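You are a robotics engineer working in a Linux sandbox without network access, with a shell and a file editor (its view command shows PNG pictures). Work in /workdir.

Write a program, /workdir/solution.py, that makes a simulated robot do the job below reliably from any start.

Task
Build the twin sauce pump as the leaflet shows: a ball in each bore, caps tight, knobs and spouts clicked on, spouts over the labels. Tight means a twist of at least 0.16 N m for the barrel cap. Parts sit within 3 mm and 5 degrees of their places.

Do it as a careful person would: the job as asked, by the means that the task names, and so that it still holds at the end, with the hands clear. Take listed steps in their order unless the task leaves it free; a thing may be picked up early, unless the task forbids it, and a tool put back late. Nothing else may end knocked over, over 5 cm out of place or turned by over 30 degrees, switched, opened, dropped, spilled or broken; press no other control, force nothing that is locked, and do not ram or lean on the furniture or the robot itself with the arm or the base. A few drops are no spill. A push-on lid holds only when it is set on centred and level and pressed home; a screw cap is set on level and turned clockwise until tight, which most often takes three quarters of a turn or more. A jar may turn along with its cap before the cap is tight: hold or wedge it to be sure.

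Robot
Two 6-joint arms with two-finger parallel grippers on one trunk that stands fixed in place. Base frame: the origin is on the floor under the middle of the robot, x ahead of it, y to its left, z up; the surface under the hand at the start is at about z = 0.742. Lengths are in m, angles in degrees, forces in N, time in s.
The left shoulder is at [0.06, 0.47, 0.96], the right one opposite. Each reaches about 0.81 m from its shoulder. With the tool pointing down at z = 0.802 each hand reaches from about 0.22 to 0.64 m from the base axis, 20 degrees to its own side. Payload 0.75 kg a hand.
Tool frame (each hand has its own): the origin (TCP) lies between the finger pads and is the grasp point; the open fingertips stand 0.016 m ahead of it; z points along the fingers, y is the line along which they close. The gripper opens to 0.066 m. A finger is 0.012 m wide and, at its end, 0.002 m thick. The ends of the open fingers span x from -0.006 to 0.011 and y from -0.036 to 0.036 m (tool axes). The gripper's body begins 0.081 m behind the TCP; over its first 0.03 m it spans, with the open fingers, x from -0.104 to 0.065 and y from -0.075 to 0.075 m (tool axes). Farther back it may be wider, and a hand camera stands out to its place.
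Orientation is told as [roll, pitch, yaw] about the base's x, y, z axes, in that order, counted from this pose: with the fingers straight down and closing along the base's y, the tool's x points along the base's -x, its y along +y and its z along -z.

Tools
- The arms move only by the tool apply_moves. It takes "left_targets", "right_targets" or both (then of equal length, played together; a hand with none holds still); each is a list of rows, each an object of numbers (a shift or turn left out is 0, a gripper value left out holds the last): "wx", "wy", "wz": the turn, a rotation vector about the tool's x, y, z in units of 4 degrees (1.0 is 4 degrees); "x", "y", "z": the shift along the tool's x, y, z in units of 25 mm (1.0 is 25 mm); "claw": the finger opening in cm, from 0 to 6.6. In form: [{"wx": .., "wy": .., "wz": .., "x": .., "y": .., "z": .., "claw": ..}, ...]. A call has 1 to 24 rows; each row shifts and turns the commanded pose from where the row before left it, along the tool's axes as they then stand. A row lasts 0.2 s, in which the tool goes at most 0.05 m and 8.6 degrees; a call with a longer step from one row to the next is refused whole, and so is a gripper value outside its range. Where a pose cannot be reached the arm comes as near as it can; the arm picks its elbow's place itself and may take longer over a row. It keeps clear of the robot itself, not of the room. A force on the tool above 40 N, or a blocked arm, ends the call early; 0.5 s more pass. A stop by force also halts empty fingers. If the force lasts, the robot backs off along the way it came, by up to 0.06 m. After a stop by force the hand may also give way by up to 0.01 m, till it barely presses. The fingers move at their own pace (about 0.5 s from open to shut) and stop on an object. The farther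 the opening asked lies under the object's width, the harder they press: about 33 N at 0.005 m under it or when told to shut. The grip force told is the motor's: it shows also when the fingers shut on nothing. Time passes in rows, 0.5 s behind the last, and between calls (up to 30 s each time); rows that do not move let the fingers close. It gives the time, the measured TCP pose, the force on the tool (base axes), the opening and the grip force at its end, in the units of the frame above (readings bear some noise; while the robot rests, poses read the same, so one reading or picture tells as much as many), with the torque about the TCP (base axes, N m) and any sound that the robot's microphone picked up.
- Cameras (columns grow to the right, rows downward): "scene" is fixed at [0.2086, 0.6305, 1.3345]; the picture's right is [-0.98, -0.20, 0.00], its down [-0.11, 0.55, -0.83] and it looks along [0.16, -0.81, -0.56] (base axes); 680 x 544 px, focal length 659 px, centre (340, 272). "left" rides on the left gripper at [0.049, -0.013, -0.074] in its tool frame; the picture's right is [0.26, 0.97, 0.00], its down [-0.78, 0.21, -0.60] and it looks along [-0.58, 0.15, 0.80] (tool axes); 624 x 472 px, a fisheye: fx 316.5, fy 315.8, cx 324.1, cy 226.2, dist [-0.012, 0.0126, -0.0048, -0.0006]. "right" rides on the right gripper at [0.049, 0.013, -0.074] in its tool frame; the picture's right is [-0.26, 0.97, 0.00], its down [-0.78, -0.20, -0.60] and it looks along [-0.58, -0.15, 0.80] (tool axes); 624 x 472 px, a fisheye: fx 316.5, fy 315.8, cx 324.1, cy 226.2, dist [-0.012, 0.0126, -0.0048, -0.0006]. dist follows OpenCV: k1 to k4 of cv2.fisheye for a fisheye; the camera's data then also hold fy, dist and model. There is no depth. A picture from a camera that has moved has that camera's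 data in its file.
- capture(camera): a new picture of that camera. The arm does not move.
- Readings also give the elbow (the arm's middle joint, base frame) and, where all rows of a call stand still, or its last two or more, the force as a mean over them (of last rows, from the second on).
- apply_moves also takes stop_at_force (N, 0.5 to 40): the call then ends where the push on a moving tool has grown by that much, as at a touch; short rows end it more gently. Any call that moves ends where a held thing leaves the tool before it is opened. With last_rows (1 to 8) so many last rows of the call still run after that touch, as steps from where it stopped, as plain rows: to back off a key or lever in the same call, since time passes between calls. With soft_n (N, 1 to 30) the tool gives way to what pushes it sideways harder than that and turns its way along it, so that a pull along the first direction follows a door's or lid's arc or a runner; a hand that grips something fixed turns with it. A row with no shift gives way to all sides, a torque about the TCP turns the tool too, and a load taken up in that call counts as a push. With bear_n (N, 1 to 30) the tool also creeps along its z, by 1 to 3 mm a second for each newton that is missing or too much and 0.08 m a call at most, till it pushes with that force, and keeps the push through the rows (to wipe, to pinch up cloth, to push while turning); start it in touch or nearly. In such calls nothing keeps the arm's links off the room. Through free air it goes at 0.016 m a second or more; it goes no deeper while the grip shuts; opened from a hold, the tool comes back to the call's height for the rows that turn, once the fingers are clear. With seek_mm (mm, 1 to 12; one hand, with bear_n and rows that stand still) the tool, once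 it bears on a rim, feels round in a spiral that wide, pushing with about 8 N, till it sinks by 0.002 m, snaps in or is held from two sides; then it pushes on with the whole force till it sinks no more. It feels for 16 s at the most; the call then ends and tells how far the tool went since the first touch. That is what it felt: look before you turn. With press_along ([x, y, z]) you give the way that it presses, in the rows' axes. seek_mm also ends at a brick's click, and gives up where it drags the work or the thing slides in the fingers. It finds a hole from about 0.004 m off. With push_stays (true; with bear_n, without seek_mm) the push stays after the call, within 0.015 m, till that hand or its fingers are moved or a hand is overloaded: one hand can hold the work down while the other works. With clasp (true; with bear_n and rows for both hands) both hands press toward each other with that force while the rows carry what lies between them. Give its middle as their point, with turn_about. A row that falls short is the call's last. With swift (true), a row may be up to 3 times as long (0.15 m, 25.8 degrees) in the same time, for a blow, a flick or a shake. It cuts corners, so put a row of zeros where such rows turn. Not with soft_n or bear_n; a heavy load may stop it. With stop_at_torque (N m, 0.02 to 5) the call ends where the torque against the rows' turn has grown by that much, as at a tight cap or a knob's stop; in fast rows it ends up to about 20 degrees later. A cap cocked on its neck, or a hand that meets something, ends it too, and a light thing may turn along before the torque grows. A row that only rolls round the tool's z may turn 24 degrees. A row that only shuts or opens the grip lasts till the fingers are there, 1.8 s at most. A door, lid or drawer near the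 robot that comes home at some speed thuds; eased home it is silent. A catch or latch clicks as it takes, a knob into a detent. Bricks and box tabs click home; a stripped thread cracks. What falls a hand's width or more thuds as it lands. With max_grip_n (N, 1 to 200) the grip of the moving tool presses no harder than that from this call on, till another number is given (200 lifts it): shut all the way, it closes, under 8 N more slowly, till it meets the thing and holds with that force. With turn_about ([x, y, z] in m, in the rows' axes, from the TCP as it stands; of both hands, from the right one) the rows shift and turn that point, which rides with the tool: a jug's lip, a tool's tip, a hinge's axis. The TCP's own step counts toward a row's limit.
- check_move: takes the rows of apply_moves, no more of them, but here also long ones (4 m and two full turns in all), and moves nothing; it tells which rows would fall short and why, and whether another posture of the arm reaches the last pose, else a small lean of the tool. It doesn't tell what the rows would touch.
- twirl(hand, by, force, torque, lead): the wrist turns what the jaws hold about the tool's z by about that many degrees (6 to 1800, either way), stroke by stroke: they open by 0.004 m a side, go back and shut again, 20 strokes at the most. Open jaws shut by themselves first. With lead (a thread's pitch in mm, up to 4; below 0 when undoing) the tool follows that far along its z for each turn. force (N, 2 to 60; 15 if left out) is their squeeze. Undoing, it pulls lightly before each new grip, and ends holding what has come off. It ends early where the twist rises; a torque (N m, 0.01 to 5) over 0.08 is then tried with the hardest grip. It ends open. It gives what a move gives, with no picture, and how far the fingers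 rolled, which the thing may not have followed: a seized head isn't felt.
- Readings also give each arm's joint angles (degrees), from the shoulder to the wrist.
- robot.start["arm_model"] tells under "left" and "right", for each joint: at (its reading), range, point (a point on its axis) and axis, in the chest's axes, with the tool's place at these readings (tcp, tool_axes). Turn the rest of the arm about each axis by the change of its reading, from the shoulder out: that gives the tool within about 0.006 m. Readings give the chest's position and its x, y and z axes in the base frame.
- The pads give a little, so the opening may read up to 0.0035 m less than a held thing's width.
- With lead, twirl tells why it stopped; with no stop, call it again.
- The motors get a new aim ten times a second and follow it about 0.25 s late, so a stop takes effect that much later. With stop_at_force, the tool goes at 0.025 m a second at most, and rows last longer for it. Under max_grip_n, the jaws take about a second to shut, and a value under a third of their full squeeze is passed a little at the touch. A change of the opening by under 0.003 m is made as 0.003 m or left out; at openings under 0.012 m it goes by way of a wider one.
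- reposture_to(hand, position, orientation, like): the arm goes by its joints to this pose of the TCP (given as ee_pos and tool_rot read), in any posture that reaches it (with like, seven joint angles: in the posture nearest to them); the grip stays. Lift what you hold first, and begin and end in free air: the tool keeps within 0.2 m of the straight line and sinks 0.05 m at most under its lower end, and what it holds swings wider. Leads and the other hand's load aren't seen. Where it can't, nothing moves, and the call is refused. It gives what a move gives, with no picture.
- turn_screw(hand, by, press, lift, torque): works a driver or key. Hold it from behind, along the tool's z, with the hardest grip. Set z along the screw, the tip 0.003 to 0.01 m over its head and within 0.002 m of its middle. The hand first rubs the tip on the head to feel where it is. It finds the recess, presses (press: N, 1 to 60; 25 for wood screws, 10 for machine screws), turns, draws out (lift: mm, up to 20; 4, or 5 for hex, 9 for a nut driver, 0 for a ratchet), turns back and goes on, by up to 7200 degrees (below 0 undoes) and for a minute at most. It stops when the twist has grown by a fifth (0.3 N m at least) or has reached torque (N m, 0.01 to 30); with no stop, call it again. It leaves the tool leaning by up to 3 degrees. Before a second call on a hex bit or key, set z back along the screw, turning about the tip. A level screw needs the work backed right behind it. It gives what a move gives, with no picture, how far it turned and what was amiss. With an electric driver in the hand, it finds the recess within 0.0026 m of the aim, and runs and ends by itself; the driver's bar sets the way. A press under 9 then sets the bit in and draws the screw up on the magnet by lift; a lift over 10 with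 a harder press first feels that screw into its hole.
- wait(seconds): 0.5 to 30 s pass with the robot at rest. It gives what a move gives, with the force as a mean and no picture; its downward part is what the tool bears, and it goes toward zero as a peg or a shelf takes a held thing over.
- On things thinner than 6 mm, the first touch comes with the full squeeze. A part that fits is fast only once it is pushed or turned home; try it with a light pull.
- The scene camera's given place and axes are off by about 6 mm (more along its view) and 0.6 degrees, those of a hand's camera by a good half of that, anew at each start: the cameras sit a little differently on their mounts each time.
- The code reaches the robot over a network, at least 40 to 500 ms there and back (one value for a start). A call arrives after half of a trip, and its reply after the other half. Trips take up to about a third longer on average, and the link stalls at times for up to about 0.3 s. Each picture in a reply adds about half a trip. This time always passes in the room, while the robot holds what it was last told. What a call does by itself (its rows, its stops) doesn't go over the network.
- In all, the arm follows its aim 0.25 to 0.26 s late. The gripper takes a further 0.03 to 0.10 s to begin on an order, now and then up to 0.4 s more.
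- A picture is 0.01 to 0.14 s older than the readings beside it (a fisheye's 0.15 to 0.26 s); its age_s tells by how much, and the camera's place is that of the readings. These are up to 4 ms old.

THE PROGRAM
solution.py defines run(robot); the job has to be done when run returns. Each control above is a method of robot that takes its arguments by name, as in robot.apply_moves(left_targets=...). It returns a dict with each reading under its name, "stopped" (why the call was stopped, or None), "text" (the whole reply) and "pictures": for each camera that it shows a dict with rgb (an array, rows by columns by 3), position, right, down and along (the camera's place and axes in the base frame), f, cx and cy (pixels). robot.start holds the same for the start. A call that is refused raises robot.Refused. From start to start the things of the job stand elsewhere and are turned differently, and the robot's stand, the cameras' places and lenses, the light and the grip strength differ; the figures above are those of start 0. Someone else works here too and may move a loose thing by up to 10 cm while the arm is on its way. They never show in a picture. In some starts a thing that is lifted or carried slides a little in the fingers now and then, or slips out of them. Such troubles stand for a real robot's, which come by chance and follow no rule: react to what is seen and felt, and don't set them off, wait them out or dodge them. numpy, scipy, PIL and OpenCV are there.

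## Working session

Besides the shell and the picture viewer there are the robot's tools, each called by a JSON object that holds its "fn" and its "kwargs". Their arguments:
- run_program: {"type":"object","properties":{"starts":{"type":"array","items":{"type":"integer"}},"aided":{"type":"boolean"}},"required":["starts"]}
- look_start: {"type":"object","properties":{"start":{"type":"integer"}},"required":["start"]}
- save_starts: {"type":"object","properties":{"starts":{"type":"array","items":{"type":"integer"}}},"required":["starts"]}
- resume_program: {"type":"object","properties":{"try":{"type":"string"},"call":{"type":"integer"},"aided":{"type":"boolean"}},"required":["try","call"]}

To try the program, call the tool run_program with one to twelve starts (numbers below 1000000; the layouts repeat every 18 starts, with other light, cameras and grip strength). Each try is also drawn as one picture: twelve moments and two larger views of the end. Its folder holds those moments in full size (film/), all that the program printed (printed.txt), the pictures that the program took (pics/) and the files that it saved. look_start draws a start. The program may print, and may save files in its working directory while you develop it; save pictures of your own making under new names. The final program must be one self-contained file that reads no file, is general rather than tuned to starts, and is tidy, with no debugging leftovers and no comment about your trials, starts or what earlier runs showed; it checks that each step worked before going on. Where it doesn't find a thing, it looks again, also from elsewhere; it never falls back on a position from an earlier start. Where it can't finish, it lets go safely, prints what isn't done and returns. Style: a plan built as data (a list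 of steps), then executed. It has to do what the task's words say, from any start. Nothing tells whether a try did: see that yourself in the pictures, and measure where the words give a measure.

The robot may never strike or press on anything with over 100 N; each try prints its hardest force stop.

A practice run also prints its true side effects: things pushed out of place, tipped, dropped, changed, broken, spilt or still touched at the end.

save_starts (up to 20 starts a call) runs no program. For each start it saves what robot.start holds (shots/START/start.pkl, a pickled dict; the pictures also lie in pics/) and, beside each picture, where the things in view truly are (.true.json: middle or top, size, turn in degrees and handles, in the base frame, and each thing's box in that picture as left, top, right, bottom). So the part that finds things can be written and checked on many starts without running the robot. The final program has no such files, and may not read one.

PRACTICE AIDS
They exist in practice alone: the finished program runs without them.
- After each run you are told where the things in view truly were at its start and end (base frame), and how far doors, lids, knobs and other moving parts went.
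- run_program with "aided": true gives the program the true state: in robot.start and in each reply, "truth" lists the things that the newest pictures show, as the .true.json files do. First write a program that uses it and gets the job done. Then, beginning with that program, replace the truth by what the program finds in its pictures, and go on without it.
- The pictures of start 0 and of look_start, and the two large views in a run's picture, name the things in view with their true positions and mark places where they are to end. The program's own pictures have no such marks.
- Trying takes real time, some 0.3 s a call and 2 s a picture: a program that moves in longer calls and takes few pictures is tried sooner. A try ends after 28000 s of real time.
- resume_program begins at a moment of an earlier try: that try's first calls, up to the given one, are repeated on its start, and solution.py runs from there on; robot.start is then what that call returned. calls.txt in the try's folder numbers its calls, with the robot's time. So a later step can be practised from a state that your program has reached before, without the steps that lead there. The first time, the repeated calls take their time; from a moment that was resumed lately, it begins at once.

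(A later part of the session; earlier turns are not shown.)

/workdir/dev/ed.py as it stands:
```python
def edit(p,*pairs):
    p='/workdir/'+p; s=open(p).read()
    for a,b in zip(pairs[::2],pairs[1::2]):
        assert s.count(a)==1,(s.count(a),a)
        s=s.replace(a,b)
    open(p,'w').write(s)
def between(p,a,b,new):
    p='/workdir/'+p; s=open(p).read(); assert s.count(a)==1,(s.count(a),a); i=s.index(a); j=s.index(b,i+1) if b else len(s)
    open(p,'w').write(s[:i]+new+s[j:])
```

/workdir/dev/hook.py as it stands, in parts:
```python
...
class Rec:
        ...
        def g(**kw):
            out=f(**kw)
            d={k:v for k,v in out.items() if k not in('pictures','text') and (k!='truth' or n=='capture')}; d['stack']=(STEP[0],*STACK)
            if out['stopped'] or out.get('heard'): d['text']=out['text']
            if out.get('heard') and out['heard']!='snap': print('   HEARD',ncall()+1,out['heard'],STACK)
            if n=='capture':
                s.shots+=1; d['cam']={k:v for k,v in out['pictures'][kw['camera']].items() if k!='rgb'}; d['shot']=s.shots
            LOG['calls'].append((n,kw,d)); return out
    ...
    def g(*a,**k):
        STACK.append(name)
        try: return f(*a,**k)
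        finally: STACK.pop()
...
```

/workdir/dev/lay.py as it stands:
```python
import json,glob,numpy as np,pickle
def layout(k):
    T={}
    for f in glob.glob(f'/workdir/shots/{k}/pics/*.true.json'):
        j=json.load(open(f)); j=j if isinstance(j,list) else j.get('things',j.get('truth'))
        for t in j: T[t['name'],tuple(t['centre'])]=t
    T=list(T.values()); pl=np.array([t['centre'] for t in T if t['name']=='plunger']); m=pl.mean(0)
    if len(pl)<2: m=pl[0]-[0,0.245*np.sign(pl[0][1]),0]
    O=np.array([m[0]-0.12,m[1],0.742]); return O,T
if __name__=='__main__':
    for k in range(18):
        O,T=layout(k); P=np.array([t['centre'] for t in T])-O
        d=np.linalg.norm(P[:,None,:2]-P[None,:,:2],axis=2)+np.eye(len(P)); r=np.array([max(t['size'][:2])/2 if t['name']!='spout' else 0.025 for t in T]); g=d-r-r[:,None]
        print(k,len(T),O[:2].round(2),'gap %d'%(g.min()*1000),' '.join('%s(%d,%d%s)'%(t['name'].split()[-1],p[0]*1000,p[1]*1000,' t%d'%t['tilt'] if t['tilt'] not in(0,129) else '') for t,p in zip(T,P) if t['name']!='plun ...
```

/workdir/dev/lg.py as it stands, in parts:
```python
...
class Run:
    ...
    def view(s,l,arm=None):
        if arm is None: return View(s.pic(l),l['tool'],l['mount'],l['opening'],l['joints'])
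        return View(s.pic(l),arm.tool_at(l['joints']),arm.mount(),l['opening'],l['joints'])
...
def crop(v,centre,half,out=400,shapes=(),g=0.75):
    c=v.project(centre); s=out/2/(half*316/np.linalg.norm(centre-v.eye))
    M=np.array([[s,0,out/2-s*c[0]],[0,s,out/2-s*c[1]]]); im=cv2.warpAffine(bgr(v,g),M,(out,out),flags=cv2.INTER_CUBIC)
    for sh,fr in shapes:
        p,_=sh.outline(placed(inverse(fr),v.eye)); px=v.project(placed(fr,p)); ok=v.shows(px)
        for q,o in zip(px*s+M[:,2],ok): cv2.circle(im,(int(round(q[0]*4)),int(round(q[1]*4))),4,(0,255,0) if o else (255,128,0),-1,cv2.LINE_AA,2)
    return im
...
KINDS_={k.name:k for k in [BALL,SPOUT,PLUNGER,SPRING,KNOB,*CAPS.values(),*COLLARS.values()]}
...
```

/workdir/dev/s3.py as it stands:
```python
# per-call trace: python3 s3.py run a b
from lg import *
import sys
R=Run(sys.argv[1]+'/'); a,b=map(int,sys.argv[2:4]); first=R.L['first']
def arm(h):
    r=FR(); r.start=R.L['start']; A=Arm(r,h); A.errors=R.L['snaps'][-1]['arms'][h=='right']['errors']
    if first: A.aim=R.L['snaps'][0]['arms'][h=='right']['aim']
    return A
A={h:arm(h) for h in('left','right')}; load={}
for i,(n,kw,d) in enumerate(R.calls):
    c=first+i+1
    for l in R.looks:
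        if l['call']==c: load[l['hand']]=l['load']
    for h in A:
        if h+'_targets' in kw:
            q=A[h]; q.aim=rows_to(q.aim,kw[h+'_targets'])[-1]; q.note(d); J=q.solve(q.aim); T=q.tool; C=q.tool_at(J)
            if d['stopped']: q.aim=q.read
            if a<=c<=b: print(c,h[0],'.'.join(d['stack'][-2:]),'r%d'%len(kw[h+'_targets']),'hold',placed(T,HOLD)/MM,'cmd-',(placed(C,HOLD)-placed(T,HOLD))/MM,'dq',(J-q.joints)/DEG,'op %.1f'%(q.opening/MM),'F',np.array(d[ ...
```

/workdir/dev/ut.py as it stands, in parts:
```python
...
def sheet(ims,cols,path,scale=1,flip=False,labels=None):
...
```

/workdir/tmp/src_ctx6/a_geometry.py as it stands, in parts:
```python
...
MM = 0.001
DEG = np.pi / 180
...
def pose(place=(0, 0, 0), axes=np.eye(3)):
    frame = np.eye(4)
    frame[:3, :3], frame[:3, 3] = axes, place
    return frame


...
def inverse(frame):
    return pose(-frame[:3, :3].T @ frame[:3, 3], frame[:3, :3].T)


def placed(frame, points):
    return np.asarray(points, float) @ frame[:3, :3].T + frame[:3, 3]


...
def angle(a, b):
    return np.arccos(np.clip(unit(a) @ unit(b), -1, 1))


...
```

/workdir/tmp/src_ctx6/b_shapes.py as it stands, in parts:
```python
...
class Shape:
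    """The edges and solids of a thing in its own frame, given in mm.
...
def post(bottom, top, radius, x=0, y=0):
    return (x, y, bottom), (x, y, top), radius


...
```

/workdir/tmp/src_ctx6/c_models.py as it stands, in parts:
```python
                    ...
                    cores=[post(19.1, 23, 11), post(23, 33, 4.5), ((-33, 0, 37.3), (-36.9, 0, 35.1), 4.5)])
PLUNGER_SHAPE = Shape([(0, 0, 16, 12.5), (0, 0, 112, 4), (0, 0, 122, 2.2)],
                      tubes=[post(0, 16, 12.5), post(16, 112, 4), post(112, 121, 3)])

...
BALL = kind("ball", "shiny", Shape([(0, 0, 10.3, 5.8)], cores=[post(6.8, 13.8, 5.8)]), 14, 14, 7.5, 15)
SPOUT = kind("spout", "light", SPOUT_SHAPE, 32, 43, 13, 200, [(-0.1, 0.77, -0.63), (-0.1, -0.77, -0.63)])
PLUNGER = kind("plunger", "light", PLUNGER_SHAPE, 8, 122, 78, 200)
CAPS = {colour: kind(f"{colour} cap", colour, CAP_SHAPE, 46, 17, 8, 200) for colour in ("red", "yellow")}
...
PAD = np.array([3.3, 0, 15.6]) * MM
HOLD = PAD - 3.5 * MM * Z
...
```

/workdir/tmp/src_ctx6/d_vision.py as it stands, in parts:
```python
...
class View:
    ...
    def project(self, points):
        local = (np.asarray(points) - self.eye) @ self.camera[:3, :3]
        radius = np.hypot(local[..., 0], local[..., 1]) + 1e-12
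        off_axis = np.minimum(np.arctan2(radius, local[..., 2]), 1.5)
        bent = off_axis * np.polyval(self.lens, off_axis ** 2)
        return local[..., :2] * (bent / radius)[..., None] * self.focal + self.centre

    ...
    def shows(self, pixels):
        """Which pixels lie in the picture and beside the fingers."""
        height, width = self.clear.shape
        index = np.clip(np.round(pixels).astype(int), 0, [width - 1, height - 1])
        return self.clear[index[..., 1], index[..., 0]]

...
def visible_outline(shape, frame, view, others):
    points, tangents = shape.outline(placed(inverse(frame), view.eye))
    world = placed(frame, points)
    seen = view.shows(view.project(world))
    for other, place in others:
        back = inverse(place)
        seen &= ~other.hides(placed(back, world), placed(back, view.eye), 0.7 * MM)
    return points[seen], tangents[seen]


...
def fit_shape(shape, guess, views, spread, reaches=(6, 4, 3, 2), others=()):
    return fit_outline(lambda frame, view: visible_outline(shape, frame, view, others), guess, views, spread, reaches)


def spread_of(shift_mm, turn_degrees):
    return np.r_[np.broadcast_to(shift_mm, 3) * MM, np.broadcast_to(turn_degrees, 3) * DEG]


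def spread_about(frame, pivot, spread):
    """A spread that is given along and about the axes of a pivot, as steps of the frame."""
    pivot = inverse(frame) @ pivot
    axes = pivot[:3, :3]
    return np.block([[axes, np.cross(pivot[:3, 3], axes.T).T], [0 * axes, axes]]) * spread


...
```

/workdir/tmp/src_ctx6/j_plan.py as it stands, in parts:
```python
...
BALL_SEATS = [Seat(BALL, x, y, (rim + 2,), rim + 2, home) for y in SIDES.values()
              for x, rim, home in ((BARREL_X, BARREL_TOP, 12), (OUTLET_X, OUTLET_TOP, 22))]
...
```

```bash
cd /workdir/dev && python3 - <<'E'
from ed import *
edit('src/c_models.py','''PLUNGER_SHAPE = Shape([(0, 0, 16, 12.5), (0, 0, 112, 4), (0, 0, 122, 2.2)],
                      tubes=[post(0, 16, 12.5), post(16, 112, 4), post(112, 121, 3)])''',
'''PLUNGER_SHAPE = Shape([(0, 0, z, r) for z, r in ((8, 12.4), (11.2, 12.4), (18, 12.4), (18, 4.4), (111.8, 4.35), (120.8, 3), (122, 2))],
                      tubes=[post(2, 18, 12.4), post(18, 111.8, 4.35), post(113, 120.8, 3)], cores=[post(0, 2, 11)])''',
'PLUNGER_SHAPE, 8, 122','PLUNGER_SHAPE, 8.7, 122')
edit('src/d_vision.py','''    seen = view.shows(view.project(world))
''','''    _, sideways, ahead = placed(inverse(view.tool), world).T
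    seen = view.shows(view.project(world)) | ((np.abs(sideways) < view.opening / 2 + 1.5 * MM) & (ahead < PAD[2]))
''')
E
cd .. && python3 build.py hook.py && cd dev && cat > t54.py <<'E'
# in-hand fits against truth
from lg import *
import sys
def inhand(kind,frame,view):
    fits=[fit_shape(kind.shape, frame, [view], spread_about(frame, view.tool @ pose(HOLD), spread), reaches)
                    for spread, reaches in ((spread_of((1.2, 0.3, 0.5), (0.5, 1, 1)), (5, 4, 3, 2, 2)),
                                            (spread_of((3, 0.4, 3), (1, 8, 3)), (16, 12, 8, 6, 4, 3, 2, 2)))]
    return fits
for n in ('029_start1','029_start3','029_start9'):
    R=Run(n+'/'); O,_=lay.layout(int(n.split('start')[1])%18)
    for l in R.looks:
        if l['tag']!='hover' or l['held'] is None: continue
        kind=KINDS_[l['parts'][l['held']][0]]
        if kind is BALL: continue
        v=R.view(l); g=l['tool']@l['load']; fs=inhand(kind,g,v); nm=kind.name.split()[-1]
        old=[f for f in R.L['fits'] if f['shot']==l['shot'] and f['name']!='pump']
        T=[t for t in l['truth'] if t['name'].split()[-1]==nm]; t=min(T,key=lambda t:np.linalg.norm(np.array(t['centre'])-O-g[:3,3]))
        e=lambda P:(placed(P,kind.shape.middle)-np.array(t['centre'])+O)/MM
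        print(n[-1],l['shot'],nm,'tilt',t['tilt'],'| guess',e(g),'| old %.2f %.2f'%(old[0]['match'],old[1]['match']),e(old[0]['pose']),'| new',' '.join('%.2f n%d %s t%.1f'%(f.match,f.count,e(f.pose),angle(f.pose[:3,2],Z)/DEG) for f in fs))
E
python3 t54.py
```

```text
1 44 spout tilt 54 | guess [ 1.2 -0.8  0.1] | old 0.88 0.87 [ 1.  -0.7  0.1] | new 0.82 n141 [ 1.  -0.6  0.1] t53.6 0.82 n141 [ 0.9 -0.5  0.1] t53.6
1 47 spout tilt 0 | guess [ 0.8 -0.4  0.5] | old 0.71 0.74 [ 0.8 -0.4 -0.1] | new 0.72 n110 [ 0.9 -0.4 -0.2] t0.3 0.76 n109 [ 1.1 -0.3 -0.5] t0.2
1 50 spout tilt 129 | guess [-0.5 -0.1  1. ] | old 0.78 0.80 [-0.2 -0.2  0.6] | new 0.73 n131 [-0.3 -0.1  0.7] t128.6 0.71 n131 [-0.3 -0.1  0.7] t128.5
1 52 spout tilt 54 | guess [ 1.3  1.2 -0.9] | old 0.80 0.79 [ 1.   0.9 -0.4] | new 0.77 n117 [ 1.   0.9 -0.6] t53.9 0.79 n117 [ 1.   0.9 -0.6] t53.9
1 55 spout tilt 1 | guess [-0.1 -2.3  0.9] | old 0.47 0.57 [-0.1 -1.9  0. ] | new 0.57 n111 [ 0.  -2.4  0. ] t0.7 0.59 n111 [ 0.1 -1.8 -0.5] t1.4
1 58 plunger tilt 2 | guess [-0.4  0.6  0.3] | old 0.59 0.64 [-1.   0.9  0.2] | new 0.80 n222 [-0.2  0.6  0. ] t1.6 0.80 n221 [-0.1  0.5 -0.2] t1.6
1 61 plunger tilt 2 | guess [ 0.  -0.6 -0.2] | old 0.55 0.69 [ 0.2 -0.5 -0.1] | new 0.85 n223 [ 0.2 -0.6 -0.6] t1.9 0.83 n223 [ 0.3 -0.5 -0.8] t1.9
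1 62 plunger tilt 2 | guess [-1.2 -1.7  1.8] | old 0.66 0.65 [-1.  -1.7  2. ] | new 0.74 n225 [-0.3 -1.1  1.1] t1.1 0.78 n223 [ 0.2 -0.4  0.1] t1.8
1 63 plunger tilt 4 | guess [-1.1 -1.6  1.8] | old 0.60 0.63 [-1.2 -2.   1.9] | new 0.75 n225 [-0.9 -1.7  1.1] t2.4 0.79 n223 [-0.2 -0.8 -0.1] t3.4
1 64 plunger tilt 3 | guess [-0.8 -1.3  0.9] | old 0.62 0.54 [-0.8 -1.3  1.2] | new 0.80 n225 [-0.5 -1.1  0.4] t1.7 0.82 n224 [-0.  -0.6 -0.4] t2.4
1 67 cap tilt 1 | guess [ 1.2 -0.6 -1.1] | old 0.73 0.73 [ 1.1 -0.2 -0.4] | new 0.74 n124 [ 1.1 -0.2 -0.5] t1.4 0.77 n124 [ 1.  -0.2 -0.3] t1.6
1 75 cap tilt 1 | guess [ 0.3  0.4 -0.9] | old 0.72 0.71 [ 0.7  0.6 -1. ] | new 0.71 n128 [ 0.7  0.7 -1. ] t1.3 0.68 n128 [ 0.7  0.7 -1. ] t1.4
1 83 spring tilt 4 | guess [ 1.8 -0.9 -0.9] | old 0.76 0.77 [ 1.7 -0.9 -1.1] | new 0.70 n54 [ 1.8 -1.  -1.3] t1.3 0.70 n53 [ 2.8 -1.7 -3. ] t5.2
1 86 spring tilt 0 | guess [ 2.3  1.7 -1.6] | old 0.63 0.61 [ 2.1  1.  -1.9] | new 0.61 n62 [ 1.8  1.  -2.3] t0.5 0.63 n62 [ 1.9  0.9 -2.9] t3.6
1 89 collar tilt 3 | guess [0.3 0.2 0.7] | old 0.74 0.74 [-0.1 -0.1  0.4] | new 0.76 n99 [-0.1  0.   0.4] t3.0 0.63 n99 [ 0.  -0.4 -0.7] t3.6
1 92 collar tilt 1 | guess [-0.1  0.2  0.2] | old 0.66 0.73 [-0.   0.2  0.3] | new 0.63 n105 [0.1 0.2 0.1] t1.5 0.67 n106 [0.  0.1 0.3] t2.8
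1 95 knob tilt 1 | guess [-0.2  0.8 -0.9] | old 0.83 0.83 [ 0.3  0.3 -0.8] | new 0.82 n122 [ 0.3  0.4 -0.8] t0.9 0.81 n122 [ 0.3  0.3 -0.8] t1.0
1 98 knob tilt 2 | guess [-0.4  0.5 -0.5] | old 0.76 0.78 [-0.2  0.7 -0.3] | new 0.77 n125 [-0.2  0.6 -0.2] t1.9 0.78 n125 [-0.3  0.6 -0.1] t2.0
3 45 spout tilt 54 | guess [-0.9 -1.7 -0.5] | old 0.68 0.71 [-0.6 -1.1 -0.4] | new 0.73 n148 [-0.6 -1.1 -0.4] t54.1 0.72 n147 [-0.5 -1.  -0.5] t54.1
3 48 spout tilt 1 | guess [-0.4  0.6  0.6] | old 0.77 0.75 [ 0.2  0.3 -0.1] | new 0.78 n109 [ 0.2  0.4 -0.2] t0.9 0.78 n109 [ 0.3  0.4 -0.5] t0.6
3 49 spout tilt 16 | guess [-2.3  0.9 -4.6] | old 0.22 0.78 [-3.3  0.8 -4.6] | new 0.25 n110 [-3.3  1.1 -4.6] t0.6 0.77 n110 [ 0.   0.2 -0.6] t15.2
3 50 spout tilt 1 | guess [ 0.1  0.3 -1.2] | old 0.89 0.88 [ 0.2  0.2 -1. ] | new 0.88 n110 [ 0.1  0.2 -1. ] t0.5 0.89 n110 [ 0.1  0.2 -1. ] t0.6
9 44 spout tilt 129 | guess [-0.  -0.6  0.2] | old 0.78 0.78 [-0.4 -0.7 -0.3] | new 0.74 n132 [-0.4 -0.7 -0.2] t129.1 0.74 n133 [-0.4 -0.7 -0.3] t129.1
9 46 spout tilt 53 | guess [ 0.9 -0.6 -0. ] | old 0.80 0.78 [ 0.6 -0.6 -0.1] | new 0.74 n121 [ 0.6 -0.6 -0.1] t52.4 0.78 n121 [ 0.6 -0.6 -0.2] t52.1
9 49 spout tilt 1 | guess [-0.4 -0.1  0. ] | old 0.73 0.78 [-0.1 -0.3 -0.7] | new 0.69 n112 [-0.1 -0.2 -0.7] t0.8 0.74 n111 [-0.  -0.2 -1.1] t1.1
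9 52 spout tilt 57 | guess [ 0.9 -0.1  0.8] | old 0.83 0.86 [ 0.8 -0.3 -0.2] | new 0.83 n119 [ 0.9 -0.2 -0.1] t55.9 0.82 n119 [ 0.9 -0.2 -0.3] t56.0
9 55 spout tilt 1 | guess [-0.4 -0.3  0.8] | old 0.76 0.75 [-0.  -0.5 -0.3] | new 0.68 n110 [-0.1 -0.5 -0.2] t0.9 0.72 n110 [-0.4 -0.5 -0.9] t2.4
9 56 spout tilt 15 | guess [-2.3  1.1 -4.5] | old 0.31 0.70 [-3.5  1.6 -3.9] | new 0.32 n113 [-3.1  1.6 -4.2] t0.7 0.75 n108 [ 0.2  0.3 -0.7] t14.6
9 59 plunger tilt 1 | guess [-1.1  0.9  0.9] | old 0.56 0.80 [-0.8  0.2  1.2] | new 0.64 n218 [-1.5  1.   0.9] t1.1 0.70 n218 [-1.4  0.9  0.8] t1.3
9 60 plunger tilt 2 | guess [-1.7  0.9  2.7] | old 0.75 0.81 [-1.6  0.9  3.3] | new 0.67 n219 [-0.9  0.5  2.3] t0.9 0.65 n220 [-1.1  0.6  1.5] t2.0
9 61 plunger tilt 3 | guess [-1.7  1.   1.8] | old 0.71 0.78 [-2.6  1.8  2.2] | new 0.68 n219 [-1.5  1.3  1.3] t1.6 0.67 n220 [-1.7  1.5  0.7] t2.5
9 62 plunger tilt 1 | guess [ -2.    0.9 -37.6] | old 0.39 0.48 [ -2.8   1.6 -37.7] | new 0.44 n225 [ -2.5   1.7 -37.6] t2.1 0.42 n222 [ -2.4   1.7 -38. ] t1.9
9 65 plunger tilt 1 | guess [-0.5 -0.5  0.4] | old 0.53 0.53 [-1.4 -1.6 -0.2] | new 0.78 n228 [-0.3 -0.2 -0.3] t1.2 0.77 n227 [ 0.1  0.3 -0.7] t1.0
9 66 plunger tilt 2 | guess [-0.8 -0.9 -1.3] | old 0.56 0.54 [ 0.  -0.  -0.9] | new 0.74 n228 [-0.2 -0.2 -1. ] t0.9 0.74 n227 [ 0.2  0.3 -1.4] t1.4
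9 69 cap tilt 1 | guess [-0.   0.4 -0.1] | old 0.66 0.68 [ 0.2  0.5 -0.2] | new 0.74 n128 [ 0.2  0.4 -0.2] t0.9 0.74 n128 [ 0.2  0.4 -0.3] t0.9
```

```bash
cd /workdir && diff -r src tmp/src_ctx6 | head -30; cd dev; python3 s3.py 029_start9 436 468 | cut -c1-170
```

```text
diff -r src/c_models.py tmp/src_ctx6/c_models.py
64,65c64,65
< PLUNGER_SHAPE = Shape([(0, 0, z, r) for z, r in ((8, 12.4), (11.2, 12.4), (18, 12.4), (18, 4.4), (111.8, 4.35), (120.8, 3), (122, 2))],
<                       tubes=[post(2, 18, 12.4), post(18, 111.8, 4.35), post(113, 120.8, 3)], cores=[post(0, 2, 11)])
---
> PLUNGER_SHAPE = Shape([(0, 0, 16, 12.5), (0, 0, 112, 4), (0, 0, 122, 2.2)],
>                       tubes=[post(0, 16, 12.5), post(16, 112, 4), post(112, 121, 3)])
70c70
< PLUNGER = kind("plunger", "light", PLUNGER_SHAPE, 8.7, 122, 78, 200)
---
> PLUNGER = kind("plunger", "light", PLUNGER_SHAPE, 8, 122, 78, 200)
diff -r src/d_vision.py tmp/src_ctx6/d_vision.py
124,125c124
<     _, sideways, ahead = placed(inverse(view.tool), world).T
<     seen = view.shows(view.project(world)) | ((np.abs(sideways) < view.opening / 2 + 1.5 * MM) & (ahead < PAD[2]))
---
>     seen = view.shows(view.project(world))
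436 l insert.approach r2 hold [ 29.9  49.5 186.3] cmd- [-1.8 -1.2 13. ] dq [-0.2 -1.9  0.6 -0.2 -0.4 -0. ] op 7.8 F [ 15 -12   0]   
437 l approach.lower r3 hold [ 30.9  49.1 173.5] cmd- [-3.3 -0.5 -0.6] dq [-0.1 -0.5  1.  -0.4 -0.6  0. ] op 7.8 F [ 2 -1  4]   
438 l approach.lower r2 hold [ 30.5  49.6 165.6] cmd- [-2.9 -1.  -0.6] dq [-0.1 -0.5  0.9 -0.4 -0.7 -0. ] op 7.8 F [ 3 -1  4]   
439 l approach.lower r2 hold [ 31.1  49.1 162.7] cmd- [-3.5 -0.6 -1.7] dq [-0.2 -0.4  1.  -0.4 -0.6 -0. ] op 7.8 F [ 4 -2 10]   
440 l approach.lower r2 hold [ 31.3  48.9 162.7] cmd- [-3.7 -0.4 -3.1] dq [-0.2 -0.4  1.2 -0.4 -0.9 -0. ] op 7.8 F [ 4 -4 11]   
441 l approach.lower r2 hold [ 31.9  48.4 162.5] cmd- [-4.3  0.2 -4.2] dq [-0.2 -0.3  1.3 -0.4 -0.7  0.1] op 7.8 F [ 7 -6 13]   
442 l approach.lower r2 hold [ 32.1  48.1 162.5] cmd- [-4.5  0.4 -5.4] dq [-0.2 -0.1  1.2 -0.3 -0.7  0.1] op 7.8 F [ 6 -4 12]   
443 l approach.lower r2 hold [ 32.2  48.1 162.5] cmd- [-4.6  0.4 -6.5] dq [-0.2  0.   1.3 -0.3 -0.7  0.1] op 7.8 F [ 8 -6 14]   
444 l approach.lower r2 hold [ 32.7  47.7 162.6] cmd- [-5.1  0.8 -7.7] dq [-0.2  0.2  1.2 -0.3 -0.5  0. ] op 7.8 F [ 5 -4 15]   
445 l approach.lower r2 hold [ 32.9  47.6 162.5] cmd- [-5.3  0.9 -8.9] dq [-0.2  0.3  1.3 -0.3 -0.6  0. ] op 7.8 F [ 4 -3 16]   
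446 l approach.lower r2 hold [ 33.2  47.1 162.7] cmd- [ -5.6   1.4 -10.2] dq [-0.2  0.4  1.3 -0.3 -0.6  0. ] op 7.8 F [ 6 -5 17]   
447 l approach.lower r2 hold [ 33.4  46.9 162.6] cmd- [ -5.8   1.6 -11.5] dq [-0.2  0.5  1.4 -0.3 -0.7  0. ] op 7.8 F [ 3 -4 18]   
448 l approach.lower r2 hold [ 33.7  46.7 162.6] cmd- [ -6.1   1.8 -12.7] dq [-0.2  0.6  1.5 -0.3 -0.6  0. ] op 7.8 F [ 5 -4 18]   
449 l approach.lower r2 hold [ 33.9  46.4 162.3] cmd- [ -6.3   2.1 -13.7] dq [-0.2  0.8  1.4 -0.3 -0.5  0. ] op 7.8 F [ 6 -5 18]   
450 l approach.trim r4 hold [ 31.2  48.8 161.9] cmd- [-6.7  1.4 -9.3] dq [-0.2  0.5  1.  -0.4  0.1 -0.3] op 7.8 F [ 4 -4 11]   
451 l approach.trim r4 hold [ 29.4  49.9 161.5] cmd- [-6.4  0.6 -7. ] dq [-0.2  0.3  0.9 -0.6  0.1 -0.4] op 7.8 F [2 0 8]   
452 l approach.trim r4 hold [ 29.   50.  161.5] cmd- [-6.2  0.  -6. ] dq [-0.3  0.2  0.9 -0.5  0.  -0.5] op 7.8 F [ 0 -1  7]   
453 l insert.lower r2 hold [ 29.6  49.8 160.4] cmd- [ -8.4   1.5 -16.4] dq [-0.3  1.2  1.3 -0.5 -0.2 -0.2] op 7.8 F [ 0  0 19]   
454 l insert.lower r2 hold [ 29.7  49.7 156.9] cmd- [ -8.5   1.6 -17.9] dq [-0.3  1.3  1.5 -0.4 -0.4 -0.1] op 7.8 F [ 4 -3 21]   
455 l insert.lower r2 hold [ 29.8  49.3 151.6] cmd- [ -8.6   1.9 -17.6] dq [-0.3  1.2  1.6 -0.4 -0.6 -0.1] op 7.8 F [ 5 -3 20]   
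456 l insert.lower r2 hold [ 29.6  49.2 147.3] cmd- [ -8.4   2.  -18.3] dq [-0.3  1.3  1.5 -0.4 -0.6 -0. ] op 7.8 F [ 4 -4 21]   
457 l insert.lower r2 hold [ 29.9  49.1 142.2] cmd- [ -8.8   2.1 -18.2] dq [-0.3  1.3  1.6 -0.4 -0.6 -0. ] op 7.8 F [ 4 -3 20]   
458 l insert.lower r2 hold [ 29.6  48.8 137. ] cmd- [ -8.4   2.4 -18. ] dq [-0.3  1.3  1.5 -0.3 -0.6  0. ] op 7.8 F [ 4 -3 21]   
459 l insert.lower r2 hold [ 30.   48.8 131. ] cmd- [ -8.8   2.3 -17.1] dq [-0.3  1.2  1.4 -0.3 -0.4 -0. ] op 7.8 F [ 3 -3 20]   
460 l insert.lower r2 hold [ 30.3  48.4 126.6] cmd- [ -9.1   2.7 -17.7] dq [-0.3  1.1  1.7 -0.3 -0.7 -0. ] op 7.8 F [ 4 -2 20]   
461 l insert.lower r2 hold [ 30.   48.3 121.9] cmd- [ -8.8   2.8 -18. ] dq [-0.3  1.3  1.4 -0.3 -0.6 -0. ] op 7.8 F [ 4 -3 20]   
462 l insert.lower r2 hold [ 30.4  48.3 121.3] cmd- [ -9.2   2.8 -22.4] dq [-0.3  1.7  1.7 -0.3 -1.1 -0.1] op 7.8 F [ 1 -1 28]   
463 l insert.lower r2 hold [ 30.7  48.1 121.2] cmd- [ -9.5   3.  -27.3] dq [-0.3  2.1  2.  -0.4 -1.7  0.3] op 7.8 F [ 0  0 35]   
464 l insert.lower r3 hold [ 30.6  47.9 121.4] cmd- [-5.1 -0.2 -4. ] dq [-0.3  0.   0.8 -0.3 -0.2  0.1] op 7.8 F [-2  2  8]   
465 l insert.rise r9 hold [ 23.7  53.3 162.2] cmd- [ 0.4 -3.7 18.5] dq [-0.2 -2.  -0.4 -0.2  0.2  0. ] op 7.8 F [ 1  0 -7]   
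466 l insert.rise r4 hold [ 23.6  53.5 185. ] cmd- [-0.2 -3.4 18.1] dq [-0.2 -1.9 -0.4 -0.2  0.1  0.1] op 7.8 F [ 0  0 -7]   
467 l hover.go r4 hold [ 21.6  51.8 186.1] cmd- [-2.5 -1.8 13. ] dq [-0.3 -1.8  0.3 -0.2 -0.  -0.1] op 7.8 F [ 12 -10   0]   
```

```bash
cd /workdir/dev && cat > t55.py <<'E'
from lg import *
ims=[];lab=[]
for n in ('029_start1','029_start3','029_start9'):
    R=Run(n+'/')
    for l in R.looks:
        if l['stack'][0] in(1,2,3,4) and 'check' in l['stack']:
            seat=BALL_SEATS[l['stack'][0]-1]; v=R.view(l); P=l['pump']@seat.pose(seat.home); rim=seat.rest-2
            sh=Shape([(0,0,7,7),(0,0,rim-seat.home,12.8 if seat.x>0 else 8.3)],cores=[post(-100,-99,1)])
            ims.append(crop(v,placed(P,[0,0,0.02]),0.035,300,[(sh,P)],g=0.7)); lab.append('%s %d'%(n[-1],l['shot'])); 
            print(n,l['shot'],(v.eye-P[:3,3])/MM,[(np.array(t['centre'])-lay.layout(int(n[-1]))[0])/MM for t in l['truth'] if 'ball' in t['name'] and t['centre'][2]>0.752])
ut.sheet(ims,6,'/workdir/tmp/a.png',labels=lab)
E
python3 t55.py | cut -c1-200
```

```text
029_start1 33 [-74.3  60.1 186.2] [array([25., 50., 19.])]
029_start1 36 [-70.8  68.5 187.2] [array([25., 50., 19.]), array([-21.,  50.,  19.])]
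029_start1 39 [-70.2 -71.5 181.1] [array([25., 50., 19.]), array([-21.,  50.,  19.]), array([ 25., -50.,  19.])]
029_start1 42 [-68.2 -76.2 180.6] [array([25., 50., 19.]), array([-21.,  50.,  19.]), array([-21., -50.,  19.]), array([ 25., -50.,  19.])]
029_start3 33 [-72.8  66.4 184.6] [array([25., 50., 19.])]
029_start3 36 [-69.9  71.5 184.8] [array([25., 50., 19.]), array([-21.,  50.,  19.])]
029_start3 39 [-73.5 -68.3 182.1] [array([25., 50., 19.]), array([-21.,  50.,  19.]), array([ 25., -50.,  19.])]
029_start3 42 [-68.4 -73.1 183.6] [array([25., 50., 19.]), array([-21.,  50.,  19.]), array([-21., -50.,  19.]), array([ 25., -50.,  19.])]
029_start9 33 [-84.7  57.2 183.9] [array([25., 50., 19.])]
029_start9 36 [-81.2  60.9 185.2] [array([25., 50., 19.]), array([-21.,  50.,  19.])]
029_start9 39 [-77.4  65.7 181.5] [array([25., 50., 19.]), array([-21.,  50.,  19.]), array([ 25., -50.,  19.])]
029_start9 42 [-73.3  70.7 183.6] [array([25., 50., 19.]), array([-21.,  50.,  19.]), array([-21., -50.,  19.]), array([ 25., -50.,  19.])]
```

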